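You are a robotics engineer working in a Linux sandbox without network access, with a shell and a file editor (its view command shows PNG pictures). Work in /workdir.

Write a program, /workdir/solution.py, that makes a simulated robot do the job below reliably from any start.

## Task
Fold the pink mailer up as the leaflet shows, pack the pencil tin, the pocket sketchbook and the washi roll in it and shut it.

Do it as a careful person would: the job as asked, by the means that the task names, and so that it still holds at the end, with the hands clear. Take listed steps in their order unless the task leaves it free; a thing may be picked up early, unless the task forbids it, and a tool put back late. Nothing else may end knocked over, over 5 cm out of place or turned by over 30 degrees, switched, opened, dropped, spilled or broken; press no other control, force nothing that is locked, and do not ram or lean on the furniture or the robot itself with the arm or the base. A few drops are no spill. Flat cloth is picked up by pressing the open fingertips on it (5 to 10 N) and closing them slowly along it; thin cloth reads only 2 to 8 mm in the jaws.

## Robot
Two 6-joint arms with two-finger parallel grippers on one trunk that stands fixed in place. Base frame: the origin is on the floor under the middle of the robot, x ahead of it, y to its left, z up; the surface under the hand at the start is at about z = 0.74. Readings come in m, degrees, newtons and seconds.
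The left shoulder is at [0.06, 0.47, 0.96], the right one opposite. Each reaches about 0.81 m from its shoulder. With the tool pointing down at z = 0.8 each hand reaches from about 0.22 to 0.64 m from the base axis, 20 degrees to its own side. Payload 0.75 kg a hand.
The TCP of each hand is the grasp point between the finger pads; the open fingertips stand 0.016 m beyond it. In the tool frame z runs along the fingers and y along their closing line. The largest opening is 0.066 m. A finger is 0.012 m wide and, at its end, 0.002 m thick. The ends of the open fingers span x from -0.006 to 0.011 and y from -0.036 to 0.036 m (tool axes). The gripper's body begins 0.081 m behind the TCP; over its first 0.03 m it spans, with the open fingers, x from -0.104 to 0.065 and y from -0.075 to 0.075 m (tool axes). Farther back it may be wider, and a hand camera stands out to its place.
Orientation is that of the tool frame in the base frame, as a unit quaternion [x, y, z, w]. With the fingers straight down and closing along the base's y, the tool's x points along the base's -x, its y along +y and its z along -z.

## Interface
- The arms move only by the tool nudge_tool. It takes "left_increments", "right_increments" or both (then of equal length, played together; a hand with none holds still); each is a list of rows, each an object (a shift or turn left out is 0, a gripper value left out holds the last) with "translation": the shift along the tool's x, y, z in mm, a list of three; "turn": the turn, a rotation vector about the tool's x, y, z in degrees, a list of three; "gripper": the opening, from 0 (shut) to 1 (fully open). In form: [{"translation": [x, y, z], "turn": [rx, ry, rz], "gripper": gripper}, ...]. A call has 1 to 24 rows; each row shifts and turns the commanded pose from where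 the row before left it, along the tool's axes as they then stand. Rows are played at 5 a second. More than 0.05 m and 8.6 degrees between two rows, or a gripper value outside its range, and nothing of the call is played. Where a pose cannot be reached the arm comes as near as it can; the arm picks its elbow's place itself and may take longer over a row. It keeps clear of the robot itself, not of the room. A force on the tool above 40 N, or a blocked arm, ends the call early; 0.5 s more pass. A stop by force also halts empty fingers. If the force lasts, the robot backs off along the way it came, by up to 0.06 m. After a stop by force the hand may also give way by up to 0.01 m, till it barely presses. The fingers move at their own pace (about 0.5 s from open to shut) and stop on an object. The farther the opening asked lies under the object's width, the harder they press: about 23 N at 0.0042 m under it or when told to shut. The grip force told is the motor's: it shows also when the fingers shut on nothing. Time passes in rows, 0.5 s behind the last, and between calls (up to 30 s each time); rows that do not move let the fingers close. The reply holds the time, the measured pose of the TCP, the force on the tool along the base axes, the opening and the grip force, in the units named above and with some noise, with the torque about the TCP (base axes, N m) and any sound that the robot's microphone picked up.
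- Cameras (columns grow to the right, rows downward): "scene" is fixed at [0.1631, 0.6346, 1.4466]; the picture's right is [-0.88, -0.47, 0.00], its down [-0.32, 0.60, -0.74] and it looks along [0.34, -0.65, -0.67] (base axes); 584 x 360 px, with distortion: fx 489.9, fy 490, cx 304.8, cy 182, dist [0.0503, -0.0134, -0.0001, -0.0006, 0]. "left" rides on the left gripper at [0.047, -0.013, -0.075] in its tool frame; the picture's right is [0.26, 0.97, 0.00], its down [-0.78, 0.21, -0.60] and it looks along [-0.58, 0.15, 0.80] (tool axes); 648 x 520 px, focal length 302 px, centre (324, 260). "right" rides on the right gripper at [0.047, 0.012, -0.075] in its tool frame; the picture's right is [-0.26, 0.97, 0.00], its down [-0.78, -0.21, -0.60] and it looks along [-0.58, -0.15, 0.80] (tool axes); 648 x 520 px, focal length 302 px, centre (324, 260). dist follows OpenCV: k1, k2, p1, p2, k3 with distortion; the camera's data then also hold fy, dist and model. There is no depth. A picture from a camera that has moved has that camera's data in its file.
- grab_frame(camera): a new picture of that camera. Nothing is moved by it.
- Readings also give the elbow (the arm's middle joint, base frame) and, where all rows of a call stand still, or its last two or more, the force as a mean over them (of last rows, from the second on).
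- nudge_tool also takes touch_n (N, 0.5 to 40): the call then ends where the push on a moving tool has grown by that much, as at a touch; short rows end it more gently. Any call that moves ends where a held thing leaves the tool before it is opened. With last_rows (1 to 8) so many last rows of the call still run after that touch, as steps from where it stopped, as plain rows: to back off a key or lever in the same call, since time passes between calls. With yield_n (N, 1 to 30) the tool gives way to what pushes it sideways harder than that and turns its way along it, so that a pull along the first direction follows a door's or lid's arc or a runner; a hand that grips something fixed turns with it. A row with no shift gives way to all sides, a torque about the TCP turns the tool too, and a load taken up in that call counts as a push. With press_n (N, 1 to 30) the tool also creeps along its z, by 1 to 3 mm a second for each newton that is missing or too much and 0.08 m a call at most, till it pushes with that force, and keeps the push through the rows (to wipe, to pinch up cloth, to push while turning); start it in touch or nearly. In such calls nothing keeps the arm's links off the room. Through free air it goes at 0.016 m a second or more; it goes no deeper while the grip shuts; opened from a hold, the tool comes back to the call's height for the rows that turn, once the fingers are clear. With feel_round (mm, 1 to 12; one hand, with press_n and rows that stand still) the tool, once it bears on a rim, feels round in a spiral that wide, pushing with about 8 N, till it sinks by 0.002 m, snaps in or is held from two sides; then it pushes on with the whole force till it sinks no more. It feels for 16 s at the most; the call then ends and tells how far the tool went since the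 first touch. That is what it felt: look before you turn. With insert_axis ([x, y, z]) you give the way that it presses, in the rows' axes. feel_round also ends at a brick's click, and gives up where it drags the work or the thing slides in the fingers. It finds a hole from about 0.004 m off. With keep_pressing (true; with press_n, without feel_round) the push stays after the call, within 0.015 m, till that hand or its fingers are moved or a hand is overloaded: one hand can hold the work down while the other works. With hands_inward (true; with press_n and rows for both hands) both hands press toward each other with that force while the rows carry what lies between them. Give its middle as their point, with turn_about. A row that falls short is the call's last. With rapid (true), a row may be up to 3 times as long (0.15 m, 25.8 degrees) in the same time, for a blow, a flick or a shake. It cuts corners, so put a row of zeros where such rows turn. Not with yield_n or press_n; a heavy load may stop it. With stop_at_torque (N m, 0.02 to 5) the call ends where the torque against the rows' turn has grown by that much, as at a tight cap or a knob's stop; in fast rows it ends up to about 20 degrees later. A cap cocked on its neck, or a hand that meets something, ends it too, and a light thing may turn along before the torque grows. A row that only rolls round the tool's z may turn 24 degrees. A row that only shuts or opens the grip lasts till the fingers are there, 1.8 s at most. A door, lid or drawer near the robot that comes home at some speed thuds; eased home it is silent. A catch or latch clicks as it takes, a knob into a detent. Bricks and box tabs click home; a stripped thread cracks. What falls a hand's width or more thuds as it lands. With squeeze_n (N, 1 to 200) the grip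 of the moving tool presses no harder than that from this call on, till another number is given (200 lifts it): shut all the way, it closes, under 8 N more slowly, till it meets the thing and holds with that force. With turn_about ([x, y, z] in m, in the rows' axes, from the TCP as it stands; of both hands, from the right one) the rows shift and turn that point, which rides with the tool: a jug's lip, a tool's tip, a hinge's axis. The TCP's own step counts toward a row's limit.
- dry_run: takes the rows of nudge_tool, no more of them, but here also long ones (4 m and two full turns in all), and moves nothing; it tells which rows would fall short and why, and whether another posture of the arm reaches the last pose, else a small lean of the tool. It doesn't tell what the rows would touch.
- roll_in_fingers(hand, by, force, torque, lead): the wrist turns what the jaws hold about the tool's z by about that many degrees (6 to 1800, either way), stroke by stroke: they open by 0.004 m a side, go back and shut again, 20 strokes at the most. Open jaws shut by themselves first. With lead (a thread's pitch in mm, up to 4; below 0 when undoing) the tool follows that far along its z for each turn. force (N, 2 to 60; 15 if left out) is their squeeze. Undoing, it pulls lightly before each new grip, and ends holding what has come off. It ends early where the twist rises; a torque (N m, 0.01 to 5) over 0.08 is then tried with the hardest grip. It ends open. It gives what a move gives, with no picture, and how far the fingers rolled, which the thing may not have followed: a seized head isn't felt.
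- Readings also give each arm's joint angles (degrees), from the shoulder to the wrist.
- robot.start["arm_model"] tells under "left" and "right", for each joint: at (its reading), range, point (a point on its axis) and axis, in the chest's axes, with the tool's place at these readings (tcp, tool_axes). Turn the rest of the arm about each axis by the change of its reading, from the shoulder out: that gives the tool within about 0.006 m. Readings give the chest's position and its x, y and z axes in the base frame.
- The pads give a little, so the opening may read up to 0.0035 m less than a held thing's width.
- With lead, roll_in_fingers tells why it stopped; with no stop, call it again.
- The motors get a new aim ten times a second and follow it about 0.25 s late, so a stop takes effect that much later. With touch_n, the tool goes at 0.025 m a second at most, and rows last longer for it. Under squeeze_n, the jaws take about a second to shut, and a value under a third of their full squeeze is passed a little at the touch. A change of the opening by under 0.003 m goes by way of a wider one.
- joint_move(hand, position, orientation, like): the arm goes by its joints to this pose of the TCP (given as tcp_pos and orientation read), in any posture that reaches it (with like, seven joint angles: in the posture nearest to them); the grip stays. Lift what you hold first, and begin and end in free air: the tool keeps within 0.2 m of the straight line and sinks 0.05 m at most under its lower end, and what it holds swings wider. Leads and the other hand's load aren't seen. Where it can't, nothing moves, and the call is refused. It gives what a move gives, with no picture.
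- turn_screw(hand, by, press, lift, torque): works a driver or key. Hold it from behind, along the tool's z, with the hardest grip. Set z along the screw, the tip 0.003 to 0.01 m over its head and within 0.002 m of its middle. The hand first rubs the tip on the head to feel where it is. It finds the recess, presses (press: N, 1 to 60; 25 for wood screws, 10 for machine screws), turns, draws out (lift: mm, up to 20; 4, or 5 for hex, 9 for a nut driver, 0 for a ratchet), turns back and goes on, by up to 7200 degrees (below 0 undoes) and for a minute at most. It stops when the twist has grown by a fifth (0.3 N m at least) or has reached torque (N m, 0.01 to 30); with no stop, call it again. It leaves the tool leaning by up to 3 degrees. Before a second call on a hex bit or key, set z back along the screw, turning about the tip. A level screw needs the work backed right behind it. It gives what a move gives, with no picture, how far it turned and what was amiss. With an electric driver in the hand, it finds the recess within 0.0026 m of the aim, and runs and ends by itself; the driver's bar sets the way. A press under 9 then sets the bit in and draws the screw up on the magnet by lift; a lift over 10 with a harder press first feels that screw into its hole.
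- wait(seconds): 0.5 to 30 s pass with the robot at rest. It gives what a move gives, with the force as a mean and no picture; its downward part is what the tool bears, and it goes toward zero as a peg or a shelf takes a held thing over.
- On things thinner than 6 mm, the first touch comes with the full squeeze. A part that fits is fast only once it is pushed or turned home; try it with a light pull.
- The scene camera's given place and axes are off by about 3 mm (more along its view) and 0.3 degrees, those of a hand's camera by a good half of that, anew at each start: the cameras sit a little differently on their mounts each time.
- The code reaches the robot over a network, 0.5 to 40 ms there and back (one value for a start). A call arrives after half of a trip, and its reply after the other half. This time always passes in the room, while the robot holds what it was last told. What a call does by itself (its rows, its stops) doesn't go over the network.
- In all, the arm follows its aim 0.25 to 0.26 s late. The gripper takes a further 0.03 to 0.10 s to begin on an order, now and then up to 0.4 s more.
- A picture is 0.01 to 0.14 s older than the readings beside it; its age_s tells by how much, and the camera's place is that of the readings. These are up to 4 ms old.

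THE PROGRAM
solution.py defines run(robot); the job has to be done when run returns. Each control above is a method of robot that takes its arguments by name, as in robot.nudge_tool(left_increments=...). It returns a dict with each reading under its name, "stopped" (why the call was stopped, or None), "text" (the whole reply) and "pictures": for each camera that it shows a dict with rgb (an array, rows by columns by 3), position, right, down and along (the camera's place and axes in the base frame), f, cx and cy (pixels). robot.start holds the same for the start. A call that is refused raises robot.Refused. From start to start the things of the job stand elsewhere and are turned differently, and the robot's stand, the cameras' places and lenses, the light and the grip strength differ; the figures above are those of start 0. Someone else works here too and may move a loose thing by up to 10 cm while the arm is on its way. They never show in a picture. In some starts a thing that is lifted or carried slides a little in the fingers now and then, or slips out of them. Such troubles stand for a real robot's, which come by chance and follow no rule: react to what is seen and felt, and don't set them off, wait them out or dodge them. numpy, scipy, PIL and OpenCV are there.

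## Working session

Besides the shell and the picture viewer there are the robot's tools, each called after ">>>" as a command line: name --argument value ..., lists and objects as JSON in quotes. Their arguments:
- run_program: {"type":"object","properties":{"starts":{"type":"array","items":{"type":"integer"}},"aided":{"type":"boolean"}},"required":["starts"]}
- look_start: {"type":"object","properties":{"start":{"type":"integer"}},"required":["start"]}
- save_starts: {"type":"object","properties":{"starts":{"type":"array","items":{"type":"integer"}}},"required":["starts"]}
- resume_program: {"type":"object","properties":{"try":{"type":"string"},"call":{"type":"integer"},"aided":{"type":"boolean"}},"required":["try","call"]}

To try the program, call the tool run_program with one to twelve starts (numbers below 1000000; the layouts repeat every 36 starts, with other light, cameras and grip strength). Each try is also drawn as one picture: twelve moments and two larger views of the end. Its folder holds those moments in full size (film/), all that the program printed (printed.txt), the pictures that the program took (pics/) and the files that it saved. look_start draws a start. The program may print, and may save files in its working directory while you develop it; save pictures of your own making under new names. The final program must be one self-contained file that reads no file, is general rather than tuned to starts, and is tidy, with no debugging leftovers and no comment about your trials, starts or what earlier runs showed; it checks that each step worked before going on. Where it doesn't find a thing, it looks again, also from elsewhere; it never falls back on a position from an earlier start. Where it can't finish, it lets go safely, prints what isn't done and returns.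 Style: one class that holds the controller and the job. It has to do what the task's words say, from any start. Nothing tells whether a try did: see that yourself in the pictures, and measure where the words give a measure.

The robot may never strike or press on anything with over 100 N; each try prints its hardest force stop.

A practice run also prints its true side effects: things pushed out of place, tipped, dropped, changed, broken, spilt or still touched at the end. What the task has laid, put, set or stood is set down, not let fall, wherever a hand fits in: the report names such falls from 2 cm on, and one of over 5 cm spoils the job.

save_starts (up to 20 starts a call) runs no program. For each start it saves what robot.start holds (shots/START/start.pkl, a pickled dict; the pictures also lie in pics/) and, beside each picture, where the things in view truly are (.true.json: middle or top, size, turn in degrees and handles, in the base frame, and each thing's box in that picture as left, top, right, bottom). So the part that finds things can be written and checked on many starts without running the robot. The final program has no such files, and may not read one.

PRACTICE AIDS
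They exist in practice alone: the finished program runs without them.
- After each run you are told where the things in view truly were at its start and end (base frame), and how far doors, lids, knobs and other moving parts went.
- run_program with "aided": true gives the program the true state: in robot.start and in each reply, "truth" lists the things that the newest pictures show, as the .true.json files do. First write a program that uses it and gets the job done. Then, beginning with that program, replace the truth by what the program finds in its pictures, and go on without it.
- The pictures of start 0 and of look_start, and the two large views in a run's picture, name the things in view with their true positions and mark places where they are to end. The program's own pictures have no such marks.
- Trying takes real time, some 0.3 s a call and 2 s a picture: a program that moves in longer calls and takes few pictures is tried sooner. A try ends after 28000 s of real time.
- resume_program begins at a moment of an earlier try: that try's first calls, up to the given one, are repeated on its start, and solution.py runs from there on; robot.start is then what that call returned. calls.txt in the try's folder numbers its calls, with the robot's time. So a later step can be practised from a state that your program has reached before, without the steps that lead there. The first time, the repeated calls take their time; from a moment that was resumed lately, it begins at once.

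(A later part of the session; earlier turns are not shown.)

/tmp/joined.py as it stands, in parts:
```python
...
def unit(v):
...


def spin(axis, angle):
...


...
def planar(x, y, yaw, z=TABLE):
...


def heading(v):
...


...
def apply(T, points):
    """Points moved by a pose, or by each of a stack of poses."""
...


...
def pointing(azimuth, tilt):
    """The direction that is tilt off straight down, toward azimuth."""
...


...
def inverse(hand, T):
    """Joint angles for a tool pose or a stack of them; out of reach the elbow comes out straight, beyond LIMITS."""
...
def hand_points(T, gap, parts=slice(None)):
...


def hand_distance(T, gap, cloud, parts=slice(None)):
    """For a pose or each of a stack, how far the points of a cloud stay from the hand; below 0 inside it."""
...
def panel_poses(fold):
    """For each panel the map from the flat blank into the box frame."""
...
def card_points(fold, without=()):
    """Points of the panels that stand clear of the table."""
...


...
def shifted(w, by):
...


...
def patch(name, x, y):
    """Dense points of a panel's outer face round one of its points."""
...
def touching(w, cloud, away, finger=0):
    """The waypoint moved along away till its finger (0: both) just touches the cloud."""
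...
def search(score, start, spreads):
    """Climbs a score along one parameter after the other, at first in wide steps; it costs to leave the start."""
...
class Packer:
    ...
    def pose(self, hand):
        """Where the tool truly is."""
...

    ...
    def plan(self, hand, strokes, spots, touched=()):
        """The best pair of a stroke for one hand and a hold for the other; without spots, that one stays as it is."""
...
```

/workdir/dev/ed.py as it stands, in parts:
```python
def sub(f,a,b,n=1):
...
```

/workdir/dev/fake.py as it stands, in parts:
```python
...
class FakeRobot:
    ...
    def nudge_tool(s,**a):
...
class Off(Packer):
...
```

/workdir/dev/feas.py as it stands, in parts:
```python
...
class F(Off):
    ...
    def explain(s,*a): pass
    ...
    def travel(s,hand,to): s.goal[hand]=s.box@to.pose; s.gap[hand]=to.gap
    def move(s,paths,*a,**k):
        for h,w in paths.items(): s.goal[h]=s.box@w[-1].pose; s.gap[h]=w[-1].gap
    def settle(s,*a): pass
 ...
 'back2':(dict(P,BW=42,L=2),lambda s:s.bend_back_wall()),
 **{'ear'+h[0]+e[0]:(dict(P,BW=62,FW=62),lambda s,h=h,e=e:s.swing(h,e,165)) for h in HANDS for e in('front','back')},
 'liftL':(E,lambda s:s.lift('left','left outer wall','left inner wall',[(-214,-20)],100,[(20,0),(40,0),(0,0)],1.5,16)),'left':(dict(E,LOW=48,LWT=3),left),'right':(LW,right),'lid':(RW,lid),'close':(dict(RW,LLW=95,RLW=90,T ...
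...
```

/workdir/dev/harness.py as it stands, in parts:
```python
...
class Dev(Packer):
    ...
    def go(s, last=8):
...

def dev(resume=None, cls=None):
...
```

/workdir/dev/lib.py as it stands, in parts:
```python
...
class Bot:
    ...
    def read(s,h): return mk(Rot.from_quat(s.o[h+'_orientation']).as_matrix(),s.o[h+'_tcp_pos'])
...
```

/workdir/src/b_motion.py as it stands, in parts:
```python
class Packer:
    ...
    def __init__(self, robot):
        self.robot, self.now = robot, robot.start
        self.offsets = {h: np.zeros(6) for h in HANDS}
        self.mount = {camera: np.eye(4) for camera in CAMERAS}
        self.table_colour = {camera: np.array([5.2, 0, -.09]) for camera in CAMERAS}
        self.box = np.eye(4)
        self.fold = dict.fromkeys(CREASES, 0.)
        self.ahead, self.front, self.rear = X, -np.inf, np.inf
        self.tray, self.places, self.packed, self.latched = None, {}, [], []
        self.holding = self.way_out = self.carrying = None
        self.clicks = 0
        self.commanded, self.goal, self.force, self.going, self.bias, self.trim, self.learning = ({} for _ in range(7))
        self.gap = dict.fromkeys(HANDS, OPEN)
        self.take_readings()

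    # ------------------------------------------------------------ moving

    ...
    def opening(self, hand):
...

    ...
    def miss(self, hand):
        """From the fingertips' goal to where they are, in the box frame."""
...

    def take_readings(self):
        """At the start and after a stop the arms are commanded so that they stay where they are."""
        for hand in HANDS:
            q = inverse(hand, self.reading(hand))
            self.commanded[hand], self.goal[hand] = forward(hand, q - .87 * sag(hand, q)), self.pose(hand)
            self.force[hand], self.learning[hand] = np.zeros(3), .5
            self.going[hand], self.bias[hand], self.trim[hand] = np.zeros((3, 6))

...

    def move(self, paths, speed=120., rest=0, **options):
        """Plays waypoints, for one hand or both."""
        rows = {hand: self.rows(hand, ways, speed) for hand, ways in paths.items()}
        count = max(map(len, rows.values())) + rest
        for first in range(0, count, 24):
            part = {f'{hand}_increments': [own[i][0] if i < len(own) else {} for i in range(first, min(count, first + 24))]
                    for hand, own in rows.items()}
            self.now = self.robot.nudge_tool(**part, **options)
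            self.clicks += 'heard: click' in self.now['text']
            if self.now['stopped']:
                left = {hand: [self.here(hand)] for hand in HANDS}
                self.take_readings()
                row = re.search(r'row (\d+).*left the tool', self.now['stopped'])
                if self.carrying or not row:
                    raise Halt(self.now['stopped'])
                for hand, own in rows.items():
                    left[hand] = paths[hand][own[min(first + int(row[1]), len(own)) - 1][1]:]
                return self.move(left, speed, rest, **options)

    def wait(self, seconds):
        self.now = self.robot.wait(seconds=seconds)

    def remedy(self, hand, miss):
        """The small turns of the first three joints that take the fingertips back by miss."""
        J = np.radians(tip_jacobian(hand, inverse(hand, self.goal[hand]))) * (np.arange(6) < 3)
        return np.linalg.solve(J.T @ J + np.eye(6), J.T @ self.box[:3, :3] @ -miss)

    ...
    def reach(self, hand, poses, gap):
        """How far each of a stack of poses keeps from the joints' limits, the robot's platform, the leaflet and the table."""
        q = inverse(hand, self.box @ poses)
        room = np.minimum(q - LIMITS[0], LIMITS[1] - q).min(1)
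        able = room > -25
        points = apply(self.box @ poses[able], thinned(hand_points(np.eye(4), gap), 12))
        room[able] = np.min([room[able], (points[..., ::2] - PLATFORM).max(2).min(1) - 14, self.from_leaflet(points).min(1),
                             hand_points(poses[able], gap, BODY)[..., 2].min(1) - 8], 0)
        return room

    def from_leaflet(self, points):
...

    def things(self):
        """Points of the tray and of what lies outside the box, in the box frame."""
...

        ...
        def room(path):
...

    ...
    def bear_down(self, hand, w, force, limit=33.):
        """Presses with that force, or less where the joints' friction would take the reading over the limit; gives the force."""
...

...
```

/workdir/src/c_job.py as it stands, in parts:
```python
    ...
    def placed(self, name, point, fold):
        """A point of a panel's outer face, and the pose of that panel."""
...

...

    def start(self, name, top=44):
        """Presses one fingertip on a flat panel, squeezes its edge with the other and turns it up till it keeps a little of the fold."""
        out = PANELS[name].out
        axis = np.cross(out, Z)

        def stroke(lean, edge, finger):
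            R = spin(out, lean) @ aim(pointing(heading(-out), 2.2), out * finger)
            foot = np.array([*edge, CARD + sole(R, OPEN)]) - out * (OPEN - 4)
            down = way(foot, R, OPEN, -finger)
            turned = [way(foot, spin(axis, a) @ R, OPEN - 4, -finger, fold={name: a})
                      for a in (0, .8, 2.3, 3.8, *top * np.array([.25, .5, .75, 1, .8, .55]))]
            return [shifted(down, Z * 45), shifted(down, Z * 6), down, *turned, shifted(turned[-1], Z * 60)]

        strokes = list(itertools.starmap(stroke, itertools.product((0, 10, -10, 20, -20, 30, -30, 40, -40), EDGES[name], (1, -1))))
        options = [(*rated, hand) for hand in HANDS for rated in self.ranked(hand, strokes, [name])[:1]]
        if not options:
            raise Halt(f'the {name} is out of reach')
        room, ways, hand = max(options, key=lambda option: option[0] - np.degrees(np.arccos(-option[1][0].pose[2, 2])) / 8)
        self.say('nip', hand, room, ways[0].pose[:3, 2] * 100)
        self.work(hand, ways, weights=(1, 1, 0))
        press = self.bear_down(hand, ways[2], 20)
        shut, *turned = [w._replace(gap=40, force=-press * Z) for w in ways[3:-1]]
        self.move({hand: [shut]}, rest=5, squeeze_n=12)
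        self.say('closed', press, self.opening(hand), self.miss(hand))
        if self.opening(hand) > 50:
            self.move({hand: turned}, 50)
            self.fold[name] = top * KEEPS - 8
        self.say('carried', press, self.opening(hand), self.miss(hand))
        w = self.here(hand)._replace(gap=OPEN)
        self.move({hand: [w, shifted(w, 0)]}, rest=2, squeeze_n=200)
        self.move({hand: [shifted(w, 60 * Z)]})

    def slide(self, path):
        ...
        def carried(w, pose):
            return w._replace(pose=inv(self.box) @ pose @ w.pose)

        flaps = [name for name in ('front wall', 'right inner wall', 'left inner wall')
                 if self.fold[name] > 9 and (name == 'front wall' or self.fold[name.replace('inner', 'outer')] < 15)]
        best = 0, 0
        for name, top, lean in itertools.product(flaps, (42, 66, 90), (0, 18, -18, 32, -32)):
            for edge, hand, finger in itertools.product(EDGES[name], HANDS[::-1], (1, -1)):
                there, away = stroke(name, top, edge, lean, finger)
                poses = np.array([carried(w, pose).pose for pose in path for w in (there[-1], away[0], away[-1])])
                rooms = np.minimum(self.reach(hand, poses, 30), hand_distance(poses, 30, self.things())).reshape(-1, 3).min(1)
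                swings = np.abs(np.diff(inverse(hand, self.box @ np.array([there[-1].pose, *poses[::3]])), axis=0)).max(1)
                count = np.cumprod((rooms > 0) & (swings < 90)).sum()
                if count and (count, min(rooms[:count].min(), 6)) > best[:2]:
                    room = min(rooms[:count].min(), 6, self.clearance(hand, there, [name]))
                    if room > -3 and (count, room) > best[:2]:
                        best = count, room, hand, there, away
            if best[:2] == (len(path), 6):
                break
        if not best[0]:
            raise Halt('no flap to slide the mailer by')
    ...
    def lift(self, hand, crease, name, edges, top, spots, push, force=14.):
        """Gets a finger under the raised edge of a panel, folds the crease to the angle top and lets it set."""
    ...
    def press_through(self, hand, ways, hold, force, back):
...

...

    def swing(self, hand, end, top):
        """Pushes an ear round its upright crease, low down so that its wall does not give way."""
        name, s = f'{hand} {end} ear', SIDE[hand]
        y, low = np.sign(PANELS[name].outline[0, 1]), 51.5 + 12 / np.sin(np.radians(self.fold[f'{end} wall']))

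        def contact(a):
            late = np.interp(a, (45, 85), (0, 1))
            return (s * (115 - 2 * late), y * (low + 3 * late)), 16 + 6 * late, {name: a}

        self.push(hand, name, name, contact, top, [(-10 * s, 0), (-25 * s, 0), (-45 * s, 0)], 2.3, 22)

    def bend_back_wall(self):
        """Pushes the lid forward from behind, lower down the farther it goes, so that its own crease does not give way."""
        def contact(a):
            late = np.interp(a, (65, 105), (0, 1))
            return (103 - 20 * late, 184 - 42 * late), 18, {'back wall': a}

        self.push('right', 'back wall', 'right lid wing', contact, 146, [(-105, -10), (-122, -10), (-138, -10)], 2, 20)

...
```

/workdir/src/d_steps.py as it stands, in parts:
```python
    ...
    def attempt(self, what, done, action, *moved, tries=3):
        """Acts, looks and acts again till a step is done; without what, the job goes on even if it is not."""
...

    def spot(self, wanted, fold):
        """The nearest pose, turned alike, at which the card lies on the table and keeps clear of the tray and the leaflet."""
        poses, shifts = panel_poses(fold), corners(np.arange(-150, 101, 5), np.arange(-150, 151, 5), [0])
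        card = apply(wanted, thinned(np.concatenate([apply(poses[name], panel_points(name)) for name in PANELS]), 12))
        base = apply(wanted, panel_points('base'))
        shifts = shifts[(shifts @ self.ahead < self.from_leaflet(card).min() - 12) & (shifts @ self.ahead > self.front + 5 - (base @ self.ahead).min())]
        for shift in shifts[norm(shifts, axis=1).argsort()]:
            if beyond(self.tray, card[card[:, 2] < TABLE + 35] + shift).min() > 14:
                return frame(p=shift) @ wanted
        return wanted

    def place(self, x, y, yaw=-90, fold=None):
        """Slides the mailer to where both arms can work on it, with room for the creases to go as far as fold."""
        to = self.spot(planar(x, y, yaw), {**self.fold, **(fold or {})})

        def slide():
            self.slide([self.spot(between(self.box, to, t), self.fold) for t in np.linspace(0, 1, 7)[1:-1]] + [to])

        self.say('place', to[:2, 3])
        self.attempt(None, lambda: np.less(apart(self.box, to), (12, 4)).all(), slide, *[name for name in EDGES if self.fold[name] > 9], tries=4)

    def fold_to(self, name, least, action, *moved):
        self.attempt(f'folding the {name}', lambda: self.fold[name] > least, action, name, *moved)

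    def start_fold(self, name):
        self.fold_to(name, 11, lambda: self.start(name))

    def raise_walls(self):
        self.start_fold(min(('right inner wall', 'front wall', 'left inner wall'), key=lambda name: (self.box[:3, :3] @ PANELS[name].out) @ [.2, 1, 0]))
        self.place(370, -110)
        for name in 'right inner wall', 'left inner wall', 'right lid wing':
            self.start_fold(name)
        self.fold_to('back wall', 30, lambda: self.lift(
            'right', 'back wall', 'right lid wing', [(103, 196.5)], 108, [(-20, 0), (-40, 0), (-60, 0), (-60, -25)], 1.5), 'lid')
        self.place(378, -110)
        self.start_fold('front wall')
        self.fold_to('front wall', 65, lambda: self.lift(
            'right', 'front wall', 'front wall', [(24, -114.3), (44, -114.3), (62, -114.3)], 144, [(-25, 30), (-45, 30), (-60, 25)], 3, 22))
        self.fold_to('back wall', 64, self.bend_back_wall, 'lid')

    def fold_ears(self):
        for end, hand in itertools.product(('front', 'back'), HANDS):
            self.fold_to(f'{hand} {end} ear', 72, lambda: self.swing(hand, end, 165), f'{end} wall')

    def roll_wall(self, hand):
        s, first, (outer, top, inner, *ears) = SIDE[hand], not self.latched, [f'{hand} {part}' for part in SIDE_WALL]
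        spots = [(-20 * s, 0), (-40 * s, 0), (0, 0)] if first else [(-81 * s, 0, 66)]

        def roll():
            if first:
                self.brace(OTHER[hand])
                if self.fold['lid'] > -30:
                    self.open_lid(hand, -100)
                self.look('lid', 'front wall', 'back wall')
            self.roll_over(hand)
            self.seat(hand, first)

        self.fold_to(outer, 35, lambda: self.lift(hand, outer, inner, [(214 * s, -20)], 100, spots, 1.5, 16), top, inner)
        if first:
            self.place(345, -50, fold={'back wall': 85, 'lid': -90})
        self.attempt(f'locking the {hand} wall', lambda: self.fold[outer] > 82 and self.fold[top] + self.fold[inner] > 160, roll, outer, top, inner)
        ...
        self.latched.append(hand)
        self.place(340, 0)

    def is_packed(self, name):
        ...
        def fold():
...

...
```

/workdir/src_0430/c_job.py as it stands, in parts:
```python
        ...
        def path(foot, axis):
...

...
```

```bash
cd /workdir/dev; cat ed.py; cp -r ../src ../src_bak_090; python - <<'E'
import re
from ed import sub
for f in ('b_motion','b_sight','c_job','d_steps'):
    p=f'/workdir/src/{f}.py'; t=open(p).read()
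    out='';i=0
    while True:
        m=re.search(r'self\.move\(\{([a-z.]+): ',t[i:])
        if not m: out+=t[i:];break
        a=i+m.end(); d=1; j=a
        while d:
            d+= (t[j]=='{')-(t[j]=='}'); j+=1
        out+=t[i:i+m.start()]+f'self.move({m[1]}, '+t[a:j-1]; i=j
    open(p,'w').write(out)
t=open('/workdir/src/b_motion.py').read()
a=t.index('    def move(self, paths'); b=t.index('    def wait(self')
t=t[:a]+'''    def move(self, hand, ways, speed=120., rest=0, **options):
        """Plays waypoints, and then so many rows that stand still."""
        rows = self.rows(hand, ways, speed) + [({}, len(ways) - 1)] * rest
        for first in range(0, len(rows), 24):
            self.now = self.robot.nudge_tool(**{f'{hand}_increments': [row for row, _ in rows[first:first + 24]]}, **options)
            self.clicks += 'heard: click' in self.now['text']
            if self.now['stopped']:
                self.take_readings(*HANDS)
                row = re.search(r'row (\\d+).*left the tool', self.now['stopped'])
                if self.carrying or not row:
                    raise Halt(self.now['stopped'])
                return self.move(hand, ways[rows[min(first + int(row[1]), len(rows)) - 1][1]:], speed, rest, **options)
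            if 'out of reach' in self.now['text']:
                self.take_readings(hand)
                raise Halt(f'the {hand} arm fell short')

'''+t[t.index('    def remedy(self'):]
open('/workdir/src/b_motion.py','w').write(t)
sub('b_motion','''    def take_readings(self):
        """At the start and after a stop the arms are commanded so that they stay where they are."""
        for hand in HANDS:''','''    def take_readings(self, *hands):
        """At the start and after a stop the arms are commanded so that they stay where they are."""
        for hand in hands:''')
sub('b_motion','''        self.take_readings()

    # ---''','''        self.dip = dict.fromkeys(EDGES, 2.2)
        self.take_readings(*HANDS)

    # ---''')
sub('b_motion','''        room[able] = np.min([room[able], (points[..., ::2] - PLATFORM).max(2).min(1) - 14, self.from_leaflet(points).min(1),
                             hand_points(poses[able], gap, BODY)[..., 2].min(1) - 8], 0)''','''        room[able] = np.min([room[able], (points[..., ::2] - PLATFORM).max(2).min(1) - 14, self.from_leaflet(points).min(1),
                             norm(points[..., :2] - SHOULDER[hand][:2], axis=2).min(1) - 110,
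                             hand_points(poses[able], gap, BODY)[..., 2].min(1) - 8], 0)''')
sub('b_motion',"keeps from the joints' limits, the robot's platform, the leaflet and the table.","keeps from the joints' limits, the robot itself, the leaflet and the table.")
# start
sub('c_job',"def start(self, name, top=44):","def start(self, name, top=48):")
sub('c_job',"aim(pointing(heading(-out), 2.2), out * finger)","aim(pointing(heading(-out), self.dip[name]), out * finger)")
sub('c_job',"press = self.bear_down(hand, ways[2], 20)","press = self.bear_down(hand, ways[2], 18, 30)")
sub('c_job','''        if self.opening(hand) > 50:
            self.move(hand, turned, 50)
            self.fold[name] = top * KEEPS - 8
''','''        if self.miss(hand) @ out > 7:
            self.dip[name] -= 1.2
        else:
            if self.opening(hand) > 50:
                self.move(hand, turned, 50)
                self.fold[name] = top * KEEPS - 8
            self.dip[name] += 1. * (self.opening(hand) < 50)
''')
# slide
sub('c_job','''                poses = np.array([carried(w, pose).pose for pose in path for w in (there[-1], away[0], away[-1])])
                rooms = np.minimum(self.reach(hand, poses, 30), hand_distance(poses, 30, self.things())).reshape(-1, 3).min(1)
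                swings = np.abs(np.diff(inverse(hand, self.box @ np.array([there[-1].pose, *poses[::3]])), axis=0)).max(1)
''','''                poses = np.array([carried(w, pose).pose for pose in path for w in (there[-1], *away)])
                rooms = np.minimum(self.reach(hand, poses, 30), hand_distance(poses, 30, self.things())).reshape(len(path), -1).min(1)
                q = inverse(hand, self.box @ poses).reshape(len(path), -1, 6)
                swings = np.abs(q - np.r_[[inverse(hand, self.box @ there[-1].pose)], q[:-1, 0]][:, None]).max((1, 2))
''')
sub('c_job',"(swings < 90)","(swings < 120)")
# steps
sub('d_steps','''    def spot(self, wanted, fold):''','''    def spot(self, wanted, fold, room=12):''')
sub('d_steps',"self.from_leaflet(card).min() - 12)","self.from_leaflet(card).min() - room)")
sub('d_steps','''    def place(self, x, y, yaw=-90, fold=None):
        """Slides the mailer to where both arms can work on it, with room for the creases to go as far as fold."""
        to = self.spot(planar(x, y, yaw), {**self.fold, **(fold or {})})
''','''    def place(self, x, y, yaw=-90, fold=None, room=12, tries=3):
        """Slides the mailer to where both arms can work on it, with room behind it even when the creases go as far as fold."""
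        to = self.spot(planar(x, y, yaw), {**self.fold, **(fold or {})}, room)
''')
sub('d_steps',"if self.fold[name] > 9], tries=4)","if self.fold[name] > 9], tries=tries)")
sub('d_steps','''    def fold_to(self, name, least, action, *moved):
        self.attempt(f'folding the {name}', lambda: self.fold[name] > least, action, name, *moved)

    def start_fold(self, name):
        self.fold_to(name, 11, lambda: self.start(name))
''','''    def fold_to(self, name, least, action, *moved, tries=3):
        self.attempt(f'folding the {name}', lambda: self.fold[name] > least, action, name, *moved, tries=tries)

    def start_fold(self, name):
        self.fold_to(name, 11, lambda: self.start(name), tries=6)
''')
t=open('/workdir/src/d_steps.py').read()
a=t.index('    def raise_walls'); b=t.index('    def fold_ears')
t=t[:a]+'''    def raise_walls(self):
        nearest = min(('right inner wall', 'front wall', 'left inner wall'), key=lambda name: (self.box[:3, :3] @ PANELS[name].out) @ [.2, 1, 0])
        for name in dict.fromkeys((nearest, 'right inner wall')):
            self.start_fold(name)
            self.place(370, -110, tries=2)
        for name in 'left inner wall', 'right lid wing':
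            self.start_fold(name)
        spots = [(-20, 0), (-40, 0), (-60, 0), (-60, -25), (-105, -10)]
        self.fold_to('back wall', 30, lambda: self.lift('right', 'back wall', 'right lid wing', [(103, 196.5)], 108, spots, 1.5), 'lid')
        self.fold_to('back wall', 62, self.bend_back_wall, 'lid')
        self.place(378, -110)
        self.start_fold('front wall')
        edges, spots = [(24, -114.3), (44, -114.3), (62, -114.3)], [(-25, 30), (-45, 30), (-60, 25)]
        self.fold_to('front wall', 65, lambda: self.lift('right', 'front wall', 'front wall', edges, 144, spots, 3, 22))

'''+t[b:]
t=t.replace("        self.place(340, 0)\n","        self.place(340, 0, room=12 if first else 95)\n")
open('/workdir/src/d_steps.py','w').write(t)
t=open('feas.py').read()
t=t.replace('''    def move(s,paths,*a,**k):
        for h,w in paths.items(): s.goal[h]=s.box@w[-1].pose; s.gap[h]=w[-1].gap''','''    def move(s,h,w,*a,**k): s.goal[h]=s.box@w[-1].pose; s.gap[h]=w[-1].gap''')
open('feas.py','w').write(t)
E
grep -n "self.wait\|move({" ../src/*.py; grep -n -A1 "def rock" ../src/c_job.py | head -3; sed -n '/def rock/,/def open_lid/p' ../src/c_job.py; cd ..; ./o 087_start25 | cut -c1-150 | tail -22
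```

```text
def sub(f,a,b,n=1):
    f='/workdir/src/'+f+'.py' if '/' not in f else f
    s=open(f).read(); assert s.count(a)>=1,(f,a); open(f,'w').write(s.replace(a,b) if n==0 else s.replace(a,b,n))
203:    def rock(self):
204-        """Shifts the bracing hand's load from one ear to the other."""
    def rock(self):
        """Shifts the bracing hand's load from one ear to the other."""
        w = self.here(self.holding)
        self.move(self.holding, [w._replace(pose=w.pose @ frame(p=TIP) @ frame(spin(Z, a)) @ frame(p=-TIP), gap=w.gap - 4)
                                  for a in (4, 8, 8, 0, -8, -8, 0)])

    def open_lid(self, hand, to):
171 LOOK 1060/1080 (374,-106,-90) d(0,1,0) FW=72 err -0.6 0.8 0.7
171 MARK folding the back wall 260s
182 pinched 2.3 [1.4 0.9 -1.5]
183 bent 2.3 [1.9 3.6 2.3]
193 LOOK 1036/1086 (374,-106,-90) d(-0,0,-0) BW=66 L=2 RLW=13 err -0.8 0.3 0.5
193 MARK STAGE fold the ears in 306s
193 MARK folding the left front ear 306s
203 pressed [4.3 -7.1 -0.3] [0. 2.4 0.7]
211 LOOK 1042/1095 (375,-104,-90) d(-1,1,0) FW=58 LFE=86 err -0.7 -0.1 0.6
211 MARK folding the right front ear 340s
218 STOP row 2 (right hand): the force on the tool passed its limit at 40 N (the re
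218 TROUBLE stopped in row 2 (right hand): the force
227 LOOK 1064/1116 (375,-105,-90) d(0,0,0) FW=58 RFE=-0 err -0.2 0.8 0.6
227 MARK folding the right front ear 366s
233 STOP row 2 (right hand): the force on the tool passed its limit at 52 N (the re
233 TROUBLE stopped in row 2 (right hand): the force
242 LOOK 1065/1103 (376,-104,-87) d(-1,1,3) FW=55 RFE=-1 err -0.6 0.9 0.7
242 MARK folding the right front ear 391s
242 TROUBLE the right front ear is out of reach
247 LOOK 1084/1118 (376,-104,-87) d(0,-0,0) FW=55 RFE=-1 err -0.4 0.8 0.7
247 HALT folding the right front ear: the right front ear is out of reach
247 MARK end 396s
```

```bash
cd /workdir; cat > solution.py <<'E'
import sys; sys.path.insert(0,'/workdir/dev')
from harness import *
run=dev(('087_start25',193))(lambda s: s.go(3))
E
```

```text
(no output)
```

>>> resume_program --try "087_start25" --call 193 --aided true

```text
start 25: the program ran to its end; ended at 481 s after 67 calls; force stops 0; side effects: none; picture: runs/090_start25/film.png
truly, at the start (base frame, m): pink mailer middle [0.337, -0.049, 0.741], turned -84.0 degrees; pencil tin middle [0.524, 0.239, 0.754], turned -85.0 degrees; pink mailer inside top [0.341, -0.049, 0.743], turned -84.0 degrees; pocket sketchbook middle [0.37, 0.239, 0.754], turned -6.0 degrees; washi roll middle [0.448, 0.239, 0.754], turned -90.0 degrees; pink mailer back wall middle [0.419, -0.041, 0.741], turned to -0.0 degrees (shut 90.0, open 0.0); pink mailer front wall middle [0.254, -0.058, 0.741], turned to 0.0 degrees (shut 90.0, open 0.0); pink mailer left outer wall middle [0.325, 0.065, 0.741], turned to -0.0 degrees (shut 90.0, open 0.0); pink mailer right outer wall middle [0.348, -0.164, 0.741], turned to -0.0 degrees (shut 90.0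, open 0.0); pink mailer left back ear middle [0.408, 0.061, 0.741], turned to 0.0 degrees (shut 90.0, open 0.0); pink mailer right back ear middle [0.428, -0.143, 0.741], turned to 0.0 degrees (shut 90.0, open 0.0); pink mailer left front ear middle [0.245, 0.044, 0.741], turned to -0.0 degrees (shut 90.0, open 0.0); pink mailer right front ear middle [0.266, -0.16, 0.741], turned to -0.0 degrees (shut 90.0, open 0.0); order board middle [0.448, 0.239, 0.745], turned -90.0 degrees; pink mailer left wall top middle [0.322, 0.1, 0.741], turned to -0.0 degrees (shut 90.0, open 0.0); pink mailer lid middle [0.5, -0.033, 0.741], turned to -0.0 degrees (shut 90.0, open 0.0)
truly, at the end (base frame, m): pink mailer middle [0.375, -0.106, 0.741], turned -91.0 degrees; pencil tin middle [0.524, 0.24, 0.754], turned -85.0 degrees; pink mailer inside top [0.379, -0.106, 0.743], turned -91.0 degrees; pocket sketchbook middle [0.37, 0.24, 0.754], turned -6.0 degrees; washi roll middle [0.448, 0.24, 0.754], turned -90.0 degrees; pink mailer right lid wing middle [0.493, -0.202, 0.832], turned to 13.2 degrees (shut 90.0, open 0.0); pink mailer right front ear middle [0.326, -0.185, 0.779], turned to 89.9 degrees (shut 90.0, open 0.0); pink mailer left lid wing middle [0.499, -0.012, 0.829], turned to 0.4 degrees (shut 90.0, open 0.0); pink mailer right inner wall middle [0.373, -0.288, 0.751], turned to 16.4 degrees (shut 90.0, open 0.0); pink mailer right back ear middle [0.445, -0.209, 0.764], turned to -1.1 degrees (shut 90.0, open 0.0); pink mailer left front ear middle [0.328, -0.025, 0.779], turned to 87.4 degrees (shut 90.0, open 0.0); pink mailer left back ear middle [0.429, -0.024, 0.779], turned to 82.7 degrees (shut 90.0, open 0.0); pink mailer right wall top middle [0.373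, -0.256, 0.742], turned to 0.7 degrees (shut 90.0, open 0.0); pink mailer right outer wall middle [0.373, -0.221, 0.742], turned to 0.1 degrees (shut 90.0, open 0.0); pink mailer lid middle [0.498, -0.107, 0.829], turned to 0.7 degrees (shut 90.0, open 0.0); pink mailer tuck flap middle [0.547, -0.108, 0.889], turned to 0.3 degrees (shut 90.0, open 0.0)
truly, parts that move: pink mailer back wall turns from 90 (shut) to 0 (open) degrees: -0 at the start, -0.1 to 96.8 on the way, 50.2 at the end; pink mailer front wall turns from 90 (shut) to 0 (open) degrees: 0 at the start, 0 to 141.2 on the way, 58.9 at the end; pink mailer left outer wall turns from 90 (shut) to 0 (open) degrees: -0 at the start, -0.2 to 0.7 on the way, 0.1 at the end; pink mailer right outer wall turns from 90 (shut) to 0 (open) degrees: -0 at the start, -0.1 to 5.9 on the way, 0.1 at the end; pink mailer left back ear turns from 90 (shut) to 0 (open) degrees: 0 at the start, -2.7 to 158.7 on the way, 82.7 at the end; pink mailer right back ear turns from 90 (shut) to 0 (open) degrees: 0 at the start, -1.2 to 0.4 on the way, -1.1 at the end; pink mailer left front ear turns from 90 (shut) to 0 (open) degrees: -0 at the start, -12.8 to 167.1 on the way, 87.4 at the end; pink mailer right front ear turns from 90 (shut) to 0 (open) degrees: -0 at the start, -12.8 to 172 on the way, 89.9 at the end
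```

```bash
cd /workdir; ./o 090 | cut -c1-150; ./o 090 0 12 | cut -c1-170
```

```text
193 MARK STAGE fold the ears in 0s
193 MARK folding the left front ear 0s
201 pressed [0.5 -6.2 -0.4] [0. 2.4 0.7]
209 LOOK 1098/1129 (375,-105,-90) d(-1,1,0) FW=60 LFE=89 err -0.6 0.1 0.6
209 MARK folding the right front ear 28s
217 pressed [0.2 -3.6 -1.4] [-0.4 0.1 -1.9]
225 LOOK 1104/1132 (375,-105,-90) d(0,0,-0) FW=58 RFE=91 err -0.5 0.5 0.6
225 MARK folding the left back ear 56s
237 pressed [-2.4 4.1 0.3] [0.4 1. 0.8]
245 LOOK 1060/1105 (375,-104,-90) d(-1,0,-0) BW=49 LBE=84 err -0.4 -0.7 0.5
245 MARK folding the right back ear 88s
245 TROUBLE the right back ear is out of reach
250 LOOK 1059/1101 (375,-104,-90) d(-0,-0,-0) BW=49 RBE=-1 err -0.5 -0.7 0.5
250 MARK folding the right back ear 92s
250 TROUBLE the right back ear is out of reach
255 LOOK 1072/1107 (375,-104,-90) d(0,0,0) BW=50 RBE=-1 err -0.3 -0.7 0.5
255 MARK folding the right back ear 95s
255 TROUBLE the right back ear is out of reach
260 LOOK 1069/1107 (375,-104,-90) d(-0,0,-0) BW=50 RBE=-1 err -0.4 -0.7 0.5
260 HALT folding the right back ear: the right back ear is out of reach
260 MARK end 99s
```

```bash
cd /workdir; ls runs | sed 's/_start/:/' | tr '\n' ' ' | tail -c 900; echo; grep -l -E "(LFE|RBE)=[789]" runs/*/out.txt | head -20 | tr '\n' ' '; for r in $(grep -l -E "ear" runs/0[5-8]*/out.txt | head -12); do echo == $r; grep -E "FE=|BE=" $r | head -4 | cut -c1-130; done
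```

```text
003:2 004:20 004:25 004:7 005:25 006:25 007:25 008:25 009:25 010:25 011:29 012:29 013:29 014:29 015:29 016:29 017:29 018:29 019:29 020:29 021:29 022:29 023:29 024:29 025:29 026:29 027:29 028:29 029:29 030:29 031:29 032:29 033:29 034:29 035:29 036:29 037:29 038:29 039:29 040:29 041:29 042:29 043:29 044:29 045:29 046:29 047:29 048:29 049:29 050:29 051:29 052:29 053:29 054:29 055:29 056:29 057:29 058:29 059:29 060:29 061:29 062:29 063:29 064:29 065:29 066:29 067:1 067:2 067:3 067:4 068:29 069:29 070:29 071:29 072:29 073:29 074:29 075:29 076:29 077:29 078:29 079:29 080:29 081:29 082:20 082:25 083:20 083:25 084:20 084:25 084:3 084:8 085:20 085:25 085:29 085:3 086:1 086:8 087:0 087:11 087:13 087:20 087:25 087:28 087:3 087:8 088:25 089:25 090:25 
runs/041_start29/out.txt runs/046_start29/out.txt runs/048_start29/out.txt runs/049_start29/out.txt runs/050_start29/out.txt runs/051_start29/out.txt runs/052_start29/out.txt runs/053_start29/out.txt runs/056_start29/out.txt runs/059_start29/out.txt runs/060_start29/out.txt runs/061_start29/out.txt runs/062_start29/out.txt runs/063_start29/out.txt runs/068_start29/out.txt runs/069_start29/out.txt runs/070_start29/out.txt runs/071_start29/out.txt runs/072_start29/out.txt runs/073_start29/out.txt == runs/051_start29/out.txt
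327 [90, 72, 75] 36 38.9 [-0.6  2.1  3.3] [-2.4  3.9 20.5] RFE=90 RBE=90 ROW=90 RWT=13 RIW=128 | 0 1 -0.1 t0
329 [90, 81, 83] 24 20.9 [1.  3.6 6.3] [-2.5  3.  19.7] RFE=90 RBE=90 ROW=90 RWT=35 RIW=126 | 0 1 -0.1 t0
331 [90, 90, 90] 10 14.6 [-1.8  4.2  7.4] [-3.6  4.6 20.8] RFE=90 RBE=90 ROW=90 RWT=47 RIW=123 | 0 1 -0.1 t0
333 pinched 9.0 [0.9 4.3 6.1] RFE=90 RBE=90 ROW=90 RWT=54 RIW=124 | 0 1 -0.1 t0
== runs/058_start29/out.txt
316 62.6 [-0.4 -0.7 -1.2] LBE=67 | 0 0 -0.6 t0
319 45.8 [ 0.4 -1.  -0.4] BW=79 LBE=68 | 1 1 -0.4 t0
322 29.1 [ 0.4 -1.3  0.7] FW=79 BW=84 LBE=67 | 1 0 -0.3 t0
325 27.2 [ 0.4 -0.8 -0.1] FW=80 BW=85 LBE=67 | 1 0 -0.3 t0
== runs/064_start29/out.txt
== runs/068_start29/out.txt
295 LOOK FW=76 BW=70 L=6 LFE=76 LBE=66 LIW=11 RFE=74 RBE=74 RLW=18 RIW=14 [394.6 -51.8] -88.7 0
300 braced 24.8 [0.4 3.6 3.5] FW=85 BW=90 L=4 RBE=72 RLW=8 | -0 0 0.3 t1
304 lid [ 3.3 -1.9 -0.5] L=-94 RBE=71 RLW=13 | -1 1 -0.1 t0
308 LOOK FW=85 BW=90 L=-50 LFE=76 LBE=66 LIW=11 RFE=73 RBE=70 RLW=13 RIW=14 [395.9 -50.8] -89.0 0
== runs/069_start29/out.txt
295 LOOK FW=76 BW=70 L=6 LFE?76 LBE=66 LIW?11 RFE=74 RBE=74 RLW=18 RIW=14 [394.6 -51.8] -88.7 0
306 pressed [ 2.3 -2.8 -5.3] [ 1.  -0.5 -0.5] BW=68 LFE=90 LBE=90 LOW=90 LWT=10 LIW=28 | -0 0 -0.0 t0
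312 LOOK FW=76 BW=68 L=6 LFE=76 LBE?66 LOW?50 LIW=15 RFE=74 RBE=74 RLW=18 RIW?14 [394.5 -51.5] -88.6 0
318 braced 20.9 [2.5 5.6 3.4] FW=82 BW=90 RFE=81 RBE=84 RLW=10 | -1 1 0.2 t0
== runs/071_start29/out.txt
358 LOOK FW=69 BW=62 L=6 LFE=88 LBE=81 LIW?11 RFE=90 RBE=84 RLW?18 RIW=14 [394.6 -51.8] -88.7 0
364 braced 21.3 [0.6 1.3 4.1] FW=84 BW=84 RFE=93 RBE=89 | 0 -0 0.1 t0
368 lid [ 1.8 -0.4  3. ] FW=84 BW=84 L=-89 RFE=95 | 0 0 -0.0 t0
372 LOOK FW=84 BW=84 L=-48 LFE?88 LBE?81 LIW?11 RFE=95 RBE=91 RLW=18 RIW=12 [394.8 -51.8] -88.8 0
== runs/073_start29/out.txt
392 pinched 18.1 [ 1.1 -1.2  0. ] LWT=84 LIW=82 RFE=94 RBE=89 | -4 -3 2.0 t1 [89.0, 84.5, 82.3] tab 61.8 3.02 84.9 84.3
396 pinched 8.6 [-3.  -1.4 -0.5] FW=88 LWT=70 LIW=110 RFE=90 RBE=84 | -4 -3 2.1 t0 [90.0, 70.4, 109.6] tab 76.9 2.55 87.9 -
401 released 9.2 [-2.5 -1.   0.2] FW=86 LWT=71 LIW=110 RFE=88 RBE=82 | -3 -5 0.4 t1 [89.9, 70.6, 109.5] tab 77.0 2.54 86.2 83.7
407 press 0 7 [-1.   3.2  2.6] FW=86 BW=81 L=-46 LWT=74 LIW=106 RFE=88 | -3 -6 1.0 t4 [89.9, 74.3, 105.9] tab 77.0 2.12 86.2 81.4
== runs/075_start29/out.txt
476 LOOK FW=82 BW=83 L=-44 LFE?89 LBE?89 LOW?90 LWT=84 LIW?95 RFE=89 RBE=89 RLW=18 ROW=90 RWT=80 RIW=99 [383.6  -6.6] -86.6 0
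== runs/087_start20/out.txt
198 LOOK 1013/1058 (368,-107,-89) d(-1,0,0) FW=56 LFE=87 err 1.0 0.4 0.4
203 LOOK 1013/1063 (368,-107,-89) d(0,0,0) FW=56 RFE=-1 err 1.0 0.4 0.4
208 LOOK 1015/1063 (367,-107,-89) d(-0,-0,-0) FW=56 RFE=-1 err 1.0 0.3 0.4
213 LOOK 1015/1063 (368,-107,-89) d(0,0,0) FW=56 RFE=-1 err 1.1 0.4 0.4
== runs/087_start25/out.txt
211 LOOK 1042/1095 (375,-104,-90) d(-1,1,0) FW=58 LFE=86 err -0.7 -0.1 0.6
227 LOOK 1064/1116 (375,-105,-90) d(0,0,0) FW=58 RFE=-0 err -0.2 0.8 0.6
242 LOOK 1065/1103 (376,-104,-87) d(-1,1,3) FW=55 RFE=-1 err -0.6 0.9 0.7
247 LOOK 1084/1118 (376,-104,-87) d(0,-0,0) FW=55 RFE=-1 err -0.4 0.8 0.7
```

```bash
cd /workdir/dev; python - <<'E'
from ed import sub
t=open('/workdir/src/c_job.py').read()
a=t.index('    def swing(self'); b=t.index('    def bend_back_wall')
t=t[:a]+'''    def swing(self, hand, end):
        """One finger takes an ear round from the side while the other goes behind its wall; then the two squeeze it flat."""
        s, name, wall = SIDE[hand], f'{hand} {end} ear', f'{end} wall'
        up, rest, start = np.sign(PANELS[name].outline[0, 1]), self.fold[wall], self.fold[name]

        def stroke(tilt, lean, azimuth, finger):
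            R = spin(X * up, -lean) @ aim(pointing(90 + s * (90 - up * azimuth), tilt), -up * finger * Y)

            def at(a, load=1, clear=0):
                fold = {name: a, wall: rest + load * np.interp(a, (0, 40, 90, 130), (0, 12, 3, 9))}
                spot = s * np.interp(a, (90, 150), (112, 106)), up * 78
                point, T = self.placed(name, spot, fold)
                w = way(point, R, 44, finger, T[:3, 2] * load * np.interp(a, (0, 30, 110, 150), (0, 2, 2, 0)), fold)
                w = shifted(touching(w, apply(T, patch(name, *spot)), -T[:3, 2], finger), -clear * T[:3, 2])._replace(force=w.force)
                tip = apply(w.pose, TIP + Y * finger * 22)
                behind = apply(inv(panel_poses({**self.fold, **fold})[wall]), tip)[2]
                gap = max(behind, 26 if a < 90 else 0) + (np.interp(a, (90, 135), (12, 0)) if load else 8)
                return way(tip, R, gap, finger, w.force, fold)

            near, back = at(start, 0, 9), [at(a, 0) for a in (150, 125, 100)] + [at(85, 0, 9)]
            ways = [shifted(near, 45 * unit(Z - R[:, 2])), near, *map(at, np.linspace(start, 168, int((168 - start) / 20) + 2))]
            return ways + back + [shifted(back[-1], 45 * unit(Z - 2 * R[:, 2]))]

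        strokes = itertools.starmap(stroke, itertools.product((62, 70, 52, 42), (10, 0, 20), (0, 15, -15), (1, -1)))
        self.press_through(hand, *self.plan(hand, strokes, [(-10 * s, 0), (-25 * s, 0), (-45 * s, 0)], [name, wall]), 22, 5)

'''+t[b:]
open('/workdir/src/c_job.py','w').write(t)
sub('d_steps',"self.swing(hand, end, 165)","self.swing(hand, end)")
sub('/workdir/dev/feas.py',"s.swing(h,e,165)","s.swing(h,e)")
sub('/workdir/dev/feas.py',"dict(P,BW=62,FW=62)","dict(P,BW=66,FW=72)")
E
python feas.py earlf,earlb,earrf,earrb "[(378,-110,-90),(378,-180,-90),(350,-50,-90),(378,-220,-90)]"
cat > t40.py <<'E'
from fake import *
s=Off(planar(378,-110,-90),LIW=20,RIW=20,RLW=18,BW=66,FW=72)
def pt(hand,ways,hold,f,b):
    s.explain(hand,ways,[k for k in ways[0].fold])
    print([ (list(np.round(apply(w.pose,TIP+0)).astype(int).tolist()),round(w.gap)) for w in ways])
s.press_through=pt
for h,e in(('left','front'),('right','back')): s.swing(h,e)
E
python t40.py
```

```text
['earlf', 'earlb', 'earrf', 'earrb'] ['1.1', '1.0', '0.9', '0.8']
378 -110 -90 : 5 | X | 5 | X
378 -180 -90 : 5 | X | 5 | X
350 -50 -90 : -2 | X | -2 | X
378 -220 -90 : 5 | X | 1 | X
plan left 5.0 hold [10.   0.   4.9] [-40.7   0.  -91.4] (1.2s)
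    20:reach4 14:BLIW 7:BLIW 6:BLIW 6:BLIW 8:BLIW 12:BLIW 16:BLIW 17:BLIW 19:BLIW 20:reach4 19:reach4 19:reach4 20:reach4 18:BLIW 13:BLIW 23:reach4 [ 76.  -9. -64.] [ 76.  -9. -64.] [-0.6  0.1 -0.8]
[([-134, -104, 57], 34), ([-115, -107, 16], 34), ([-115, -100, 19], 38), ([-118, -79, 26], 38), ([-113, -61, 29], 38), ([-106, -51, 30], 38), ([-97, -50, 33], 43), ([-86, -49, 34], 45), ([-76, -46, 33], 37), ([-66, -45, 31], 26), ([-61, -49, 30], 17), ([-56, -53, 29], 9), ([-61, -57, 31], 25), ([-69, -53, 34], 35), ([-82, -50, 35], 41), ([-100, -50, 35], 40), ([-125, -47, 73], 40)]Traceback (most recent call last):
  File "/workdir/dev/t40.py", line 7, in <module>
    for h,e in(('left','front'),('right','back')): s.swing(h,e)
                                                   ~~~~~~~^^^^^
  File "/tmp/joined.py", line 1314, in swing
    self.press_through(hand, *self.plan(hand, strokes, [(-10 * s, 0), (-25 * s, 0), (-45 * s, 0)], [name, wall]), 22, 5)
                              ~~~~~~~~~^^^^^^^^^^^^^^^^^^^^^^^^^^^^^^^^^^^^^^^^^^^^^^^^^^^^^^^^^^^^^^^^^^^^^^^^^
  File "/tmp/joined.py", line 876, in plan
    raise Halt('no room for the hands')
RuntimeError: no room for the hands
```

```bash
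cd /workdir/dev; cat > t40.py <<'E'
from fake import *
s=Off(planar(378,-110,-90),LIW=20,RIW=20,RLW=18,BW=66,FW=72)
def plan(hand,strokes,spots,touched):
    strokes=list(strokes)
    def worst(ways):
        return min(min(hand_distance(w.pose,w.gap,card_points({**s.fold,**w.fold}),BODY)-5,hand_distance(w.pose,w.gap,card_points({**s.fold,**w.fold},tuple(touched)),FINGERS)+2) for w in ways)
    r=[min(worst(k),s.reach(hand,np.array([w.pose for w in k]),44).min()) for k in strokes]
    for i in np.argsort(r)[::-1][:3]: print(i,r[i]); s.explain(hand,strokes[i],touched)
    raise Halt
s.plan=plan
for h,e in(('left','back'),('right','back')):
    try: s.swing(h,e)
    except Halt: pass
E
python t40.py
```

```text
3 -7.7491673399906915
    20:reach1 -8:reach1 -4:reach1 -4:BLIW -5:BLIW -4:BLIW 1:BLIW 5:BLIW 6:FLLW 0:FLLW -3:FLLW -5:FLLW -4:FLLW -1:FLLW 7:BLIW 1:BLIW 23:reach4 [ 85.  14. -50.] [ 85.  14. -50.] [-0.5 -0.2 -0.9]
7 -9.043998718261719
    16:reach1 -8:reach1 -4:reach1 4:BLIW -6:BLIW -4:BLIW 1:BLIW 3:FLLW -2:FLLW -5:FLLW -7:FLLW -7:BLLW -8:FLLW -9:FLLW -2:FLLW 2:BLIW 15:FLLW [ 88.   0. -47.] [ 88.   0. -47.] [-0.5  0.  -0.9]
15 -9.149307284683847
    18:reach1 -9:reach1 -6:reach1 -3:BLIW -4:BLIW -6:BLIW -2:BLIW 2:BLIW 3:BLIW 3:FLLW -3:BLLW -7:BLLW -3:FLLW 2:FLLW 4:BLIW -0:BLIW 26:reach1 [ 85.   5. -52.] [ 85.   5. -52.] [-0.5 -0.3 -0.8]
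2 -7.749167339990699
    21:BRIW -8:reach1 -4:reach1 -4:BRIW -5:BRIW -4:BRIW 1:BRIW 5:BRIW 7:BRIW 1:FRLW -2:FRLW -4:BRLW -3:FRLW 1:FRLW 7:BRIW 1:BRIW 22:reach5 [-85.  14. -50.] [-85.  14. -50.] [ 0.5 -0.2 -0.9]
6 -7.785985953854407
    25:reach1 -8:reach1 -4:reach1 4:BRIW -6:BRIW -5:BRIW 1:BRIW 5:BRIW 6:FRLW 1:BRLW -3:BRLW -5:BRLW -3:BRLW 0:BRLW 4:FRLW 2:BRIW 19:FRLW [-88.   0. -47.] [-88.   0. -47.] [ 0.5  0.  -0.9]
14 -9.14930728468384
    26:BRIW -9:reach1 -6:reach1 -3:BRIW -4:BRIW -6:BRIW -2:BRIW 2:BRIW 3:BRIW 3:BRLW -3:BRLW -8:BRLW -1:BRLW 6:BRLW 4:BRIW -0:BRIW 30:FRLW [-85.   5. -52.] [-85.   5. -52.] [ 0.5 -0.3 -0.8]
```

```bash
cd /workdir/dev; python - <<'E'
from ed import sub
sub('c_job','''            R = spin(X * up, -lean) @ aim(pointing(90 + s * (90 - up * azimuth), tilt), -up * finger * Y)

            def at(a, load=1, clear=0):
''','''            def at(a, load=1, clear=0):
                slant = np.interp(a, (70, 140), (min(tilt, 50), tilt))
                R = spin(X * up, -lean) @ aim(pointing(90 + s * (90 - up * azimuth), slant), -up * finger * Y)
''')
sub('c_job',"spot = s * np.interp(a, (90, 150), (112, 106)), up * 78","spot = s * np.interp(a, (90, 150), (111, 103)), up * 74")
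sub('c_job',"45 * unit(Z - R[:, 2])), near","45 * unit(Z - near.pose[:3, 2])), near")
sub('c_job',"45 * unit(Z - 2 * R[:, 2]))]","-45 * back[-1].pose[:3, 2])]")
sub('c_job',"itertools.product((62, 70, 52, 42), (10, 0, 20), (0, 15, -15), (1, -1))","itertools.product((62, 70, 50, 38), (8, 0, 16), (0, 12, -12), (1, -1))")
E
python t40.py; python feas.py earlf,earlb,earrf,earrb "[(378,-110,-90),(378,-180,-90),(350,-50,-90),(378,-220,-90)]"
```

```text
9 0.495452880859375
    18:reach4 4:reach1 8:reach1 3:BLIW 3:BLIW 8:BLIW 6:FLLW 1:FLLW 1:FLLW 2:FLLW 1:BLLW 0:BLLW 2:BLLW 3:FLLW 4:FLLW 10:FLLW 15:reach4 [ 75.  16. -64.] [ 78.  17. -61.] [-0.7  0.  -0.8]
3 -2.2271251678466797
    19:reach1 8:reach1 12:reach1 5:BLIW 6:BLIW 8:BLIW 9:FLLW 4:FLLW 1:FLLW 2:FLLW 1:BLLW -2:BLLW -2:FLLW -2:FLLW 1:FLLW 11:BLIW 20:reach4 [ 75.   7. -66.] [ 78.   8. -62.] [-0.7 -0.1 -0.8]
15 -5.514617919921875
    17:reach1 6:reach1 9:reach1 7:BLIW 6:BLIW 7:BLIW 10:BLIW 7:FLLW 5:FLLW 1:BLLW -1:BLLW -6:BLLW 1:FLLW 1:FLLW 4:FLLW 9:BLIW 26:reach1 [ 75.  -2. -66.] [ 78.  -1. -63.] [-0.7 -0.2 -0.7]
8 -1.9312267303466797
    28:reach5 4:reach5 8:reach5 3:BRIW 3:BRIW 8:BRIW 10:FRLW 4:FRLW 1:FRLW 1:FRLW 1:FRLW 0:FRLW -1:FRLW -2:FRLW 1:FRLW 10:BRIW 16:reach5 [-75.  16. -64.] [-78.  17. -61.] [ 0.7  0.  -0.8]
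2 -3.6294708251953125
    27:FRLW 8:reach1 12:reach1 5:BRIW 6:BRIW 8:BRIW 11:BRIW 7:FRLW 4:FRLW 3:FRLW 1:BRLW -4:BRLW 1:FRLW 1:FRLW 4:FRLW 11:BRIW 30:reach5 [-75.   7. -66.] [-78.   8. -62.] [ 0.7 -0.1 -0.8]
6 -4.6199951171875
    29:reach1 8:reach1 12:reach1 7:BRIW 5:BRIW 8:BRIW 9:BRLW 5:BRLW 3:BRLW 1:BRLW -1:BRLW -5:BRLW -1:BRLW 0:FRLW 0:FRLW 10:BRIW 27:FRLW [-77.   0. -64.] [-79.   0. -61.] [ 0.6  0.  -0.8]
['earlf', 'earlb', 'earrf', 'earrb'] ['0.9', '0.9', '0.7', '0.9']
378 -110 -90 : 5 | 0 | 5 | -2
378 -180 -90 : 5 | 0 | 5 | -2
350 -50 -90 : -7 | 0 | -7 | -2
378 -220 -90 : 5 | -3 | 1 | -2
```

```bash
cd /workdir/dev; python - <<'E'
from ed import sub
sub('c_job',"itertools.product((62, 70, 50, 38), (8, 0, 16), (0, 12, -12), (1, -1))","itertools.product((62, 56, 48, 38), (8, 0, -8), (0, 12, 24, -12), (1, -1))")
E
python t40.py | cut -c1-200 | head -4; python feas.py earlf,earlb,earrf,earrb "[(378,-110,-90),(360,-110,-90),(350,-50,-90),(378,-220,-90)]"
```

```text
5 1.266845703125
    12:reach4 8:reach4 11:reach4 4:BLIW 7:BLIW 6:reach4 5:reach4 5:FLLW 4:FLLW 5:FLLW 4:BLLW 1:BLLW 5:FLLW 5:FLLW 6:reach4 6:reach4 8:reach4 [ 70.  22. -68.] [ 73.  24. -65.] [-0.7 -0.1 -0.7]
11 0.495452880859375
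    18:reach4 4:reach1 8:reach1 3:BLIW 3:BLIW 8:BLIW 6:FLLW 1:FLLW 1:FLLW 2:FLLW 1:BLLW 0:BLLW 2:BLLW 3:FLLW 4:FLLW 10:FLLW 15:reach4 [ 75.  16. -64.] [ 78.  17. -61.] [-0.7  0.  -0.8]
['earlf', 'earlb', 'earrf', 'earrb'] ['1.5', '1.4', '1.4', '1.4']
378 -110 -90 : 5 | 1 | 5 | -2
360 -110 -90 : 5 | 1 | 5 | -2
350 -50 -90 : 1 | 1 | 1 | -2
378 -220 -90 : 5 | -2 | 1 | -2
```

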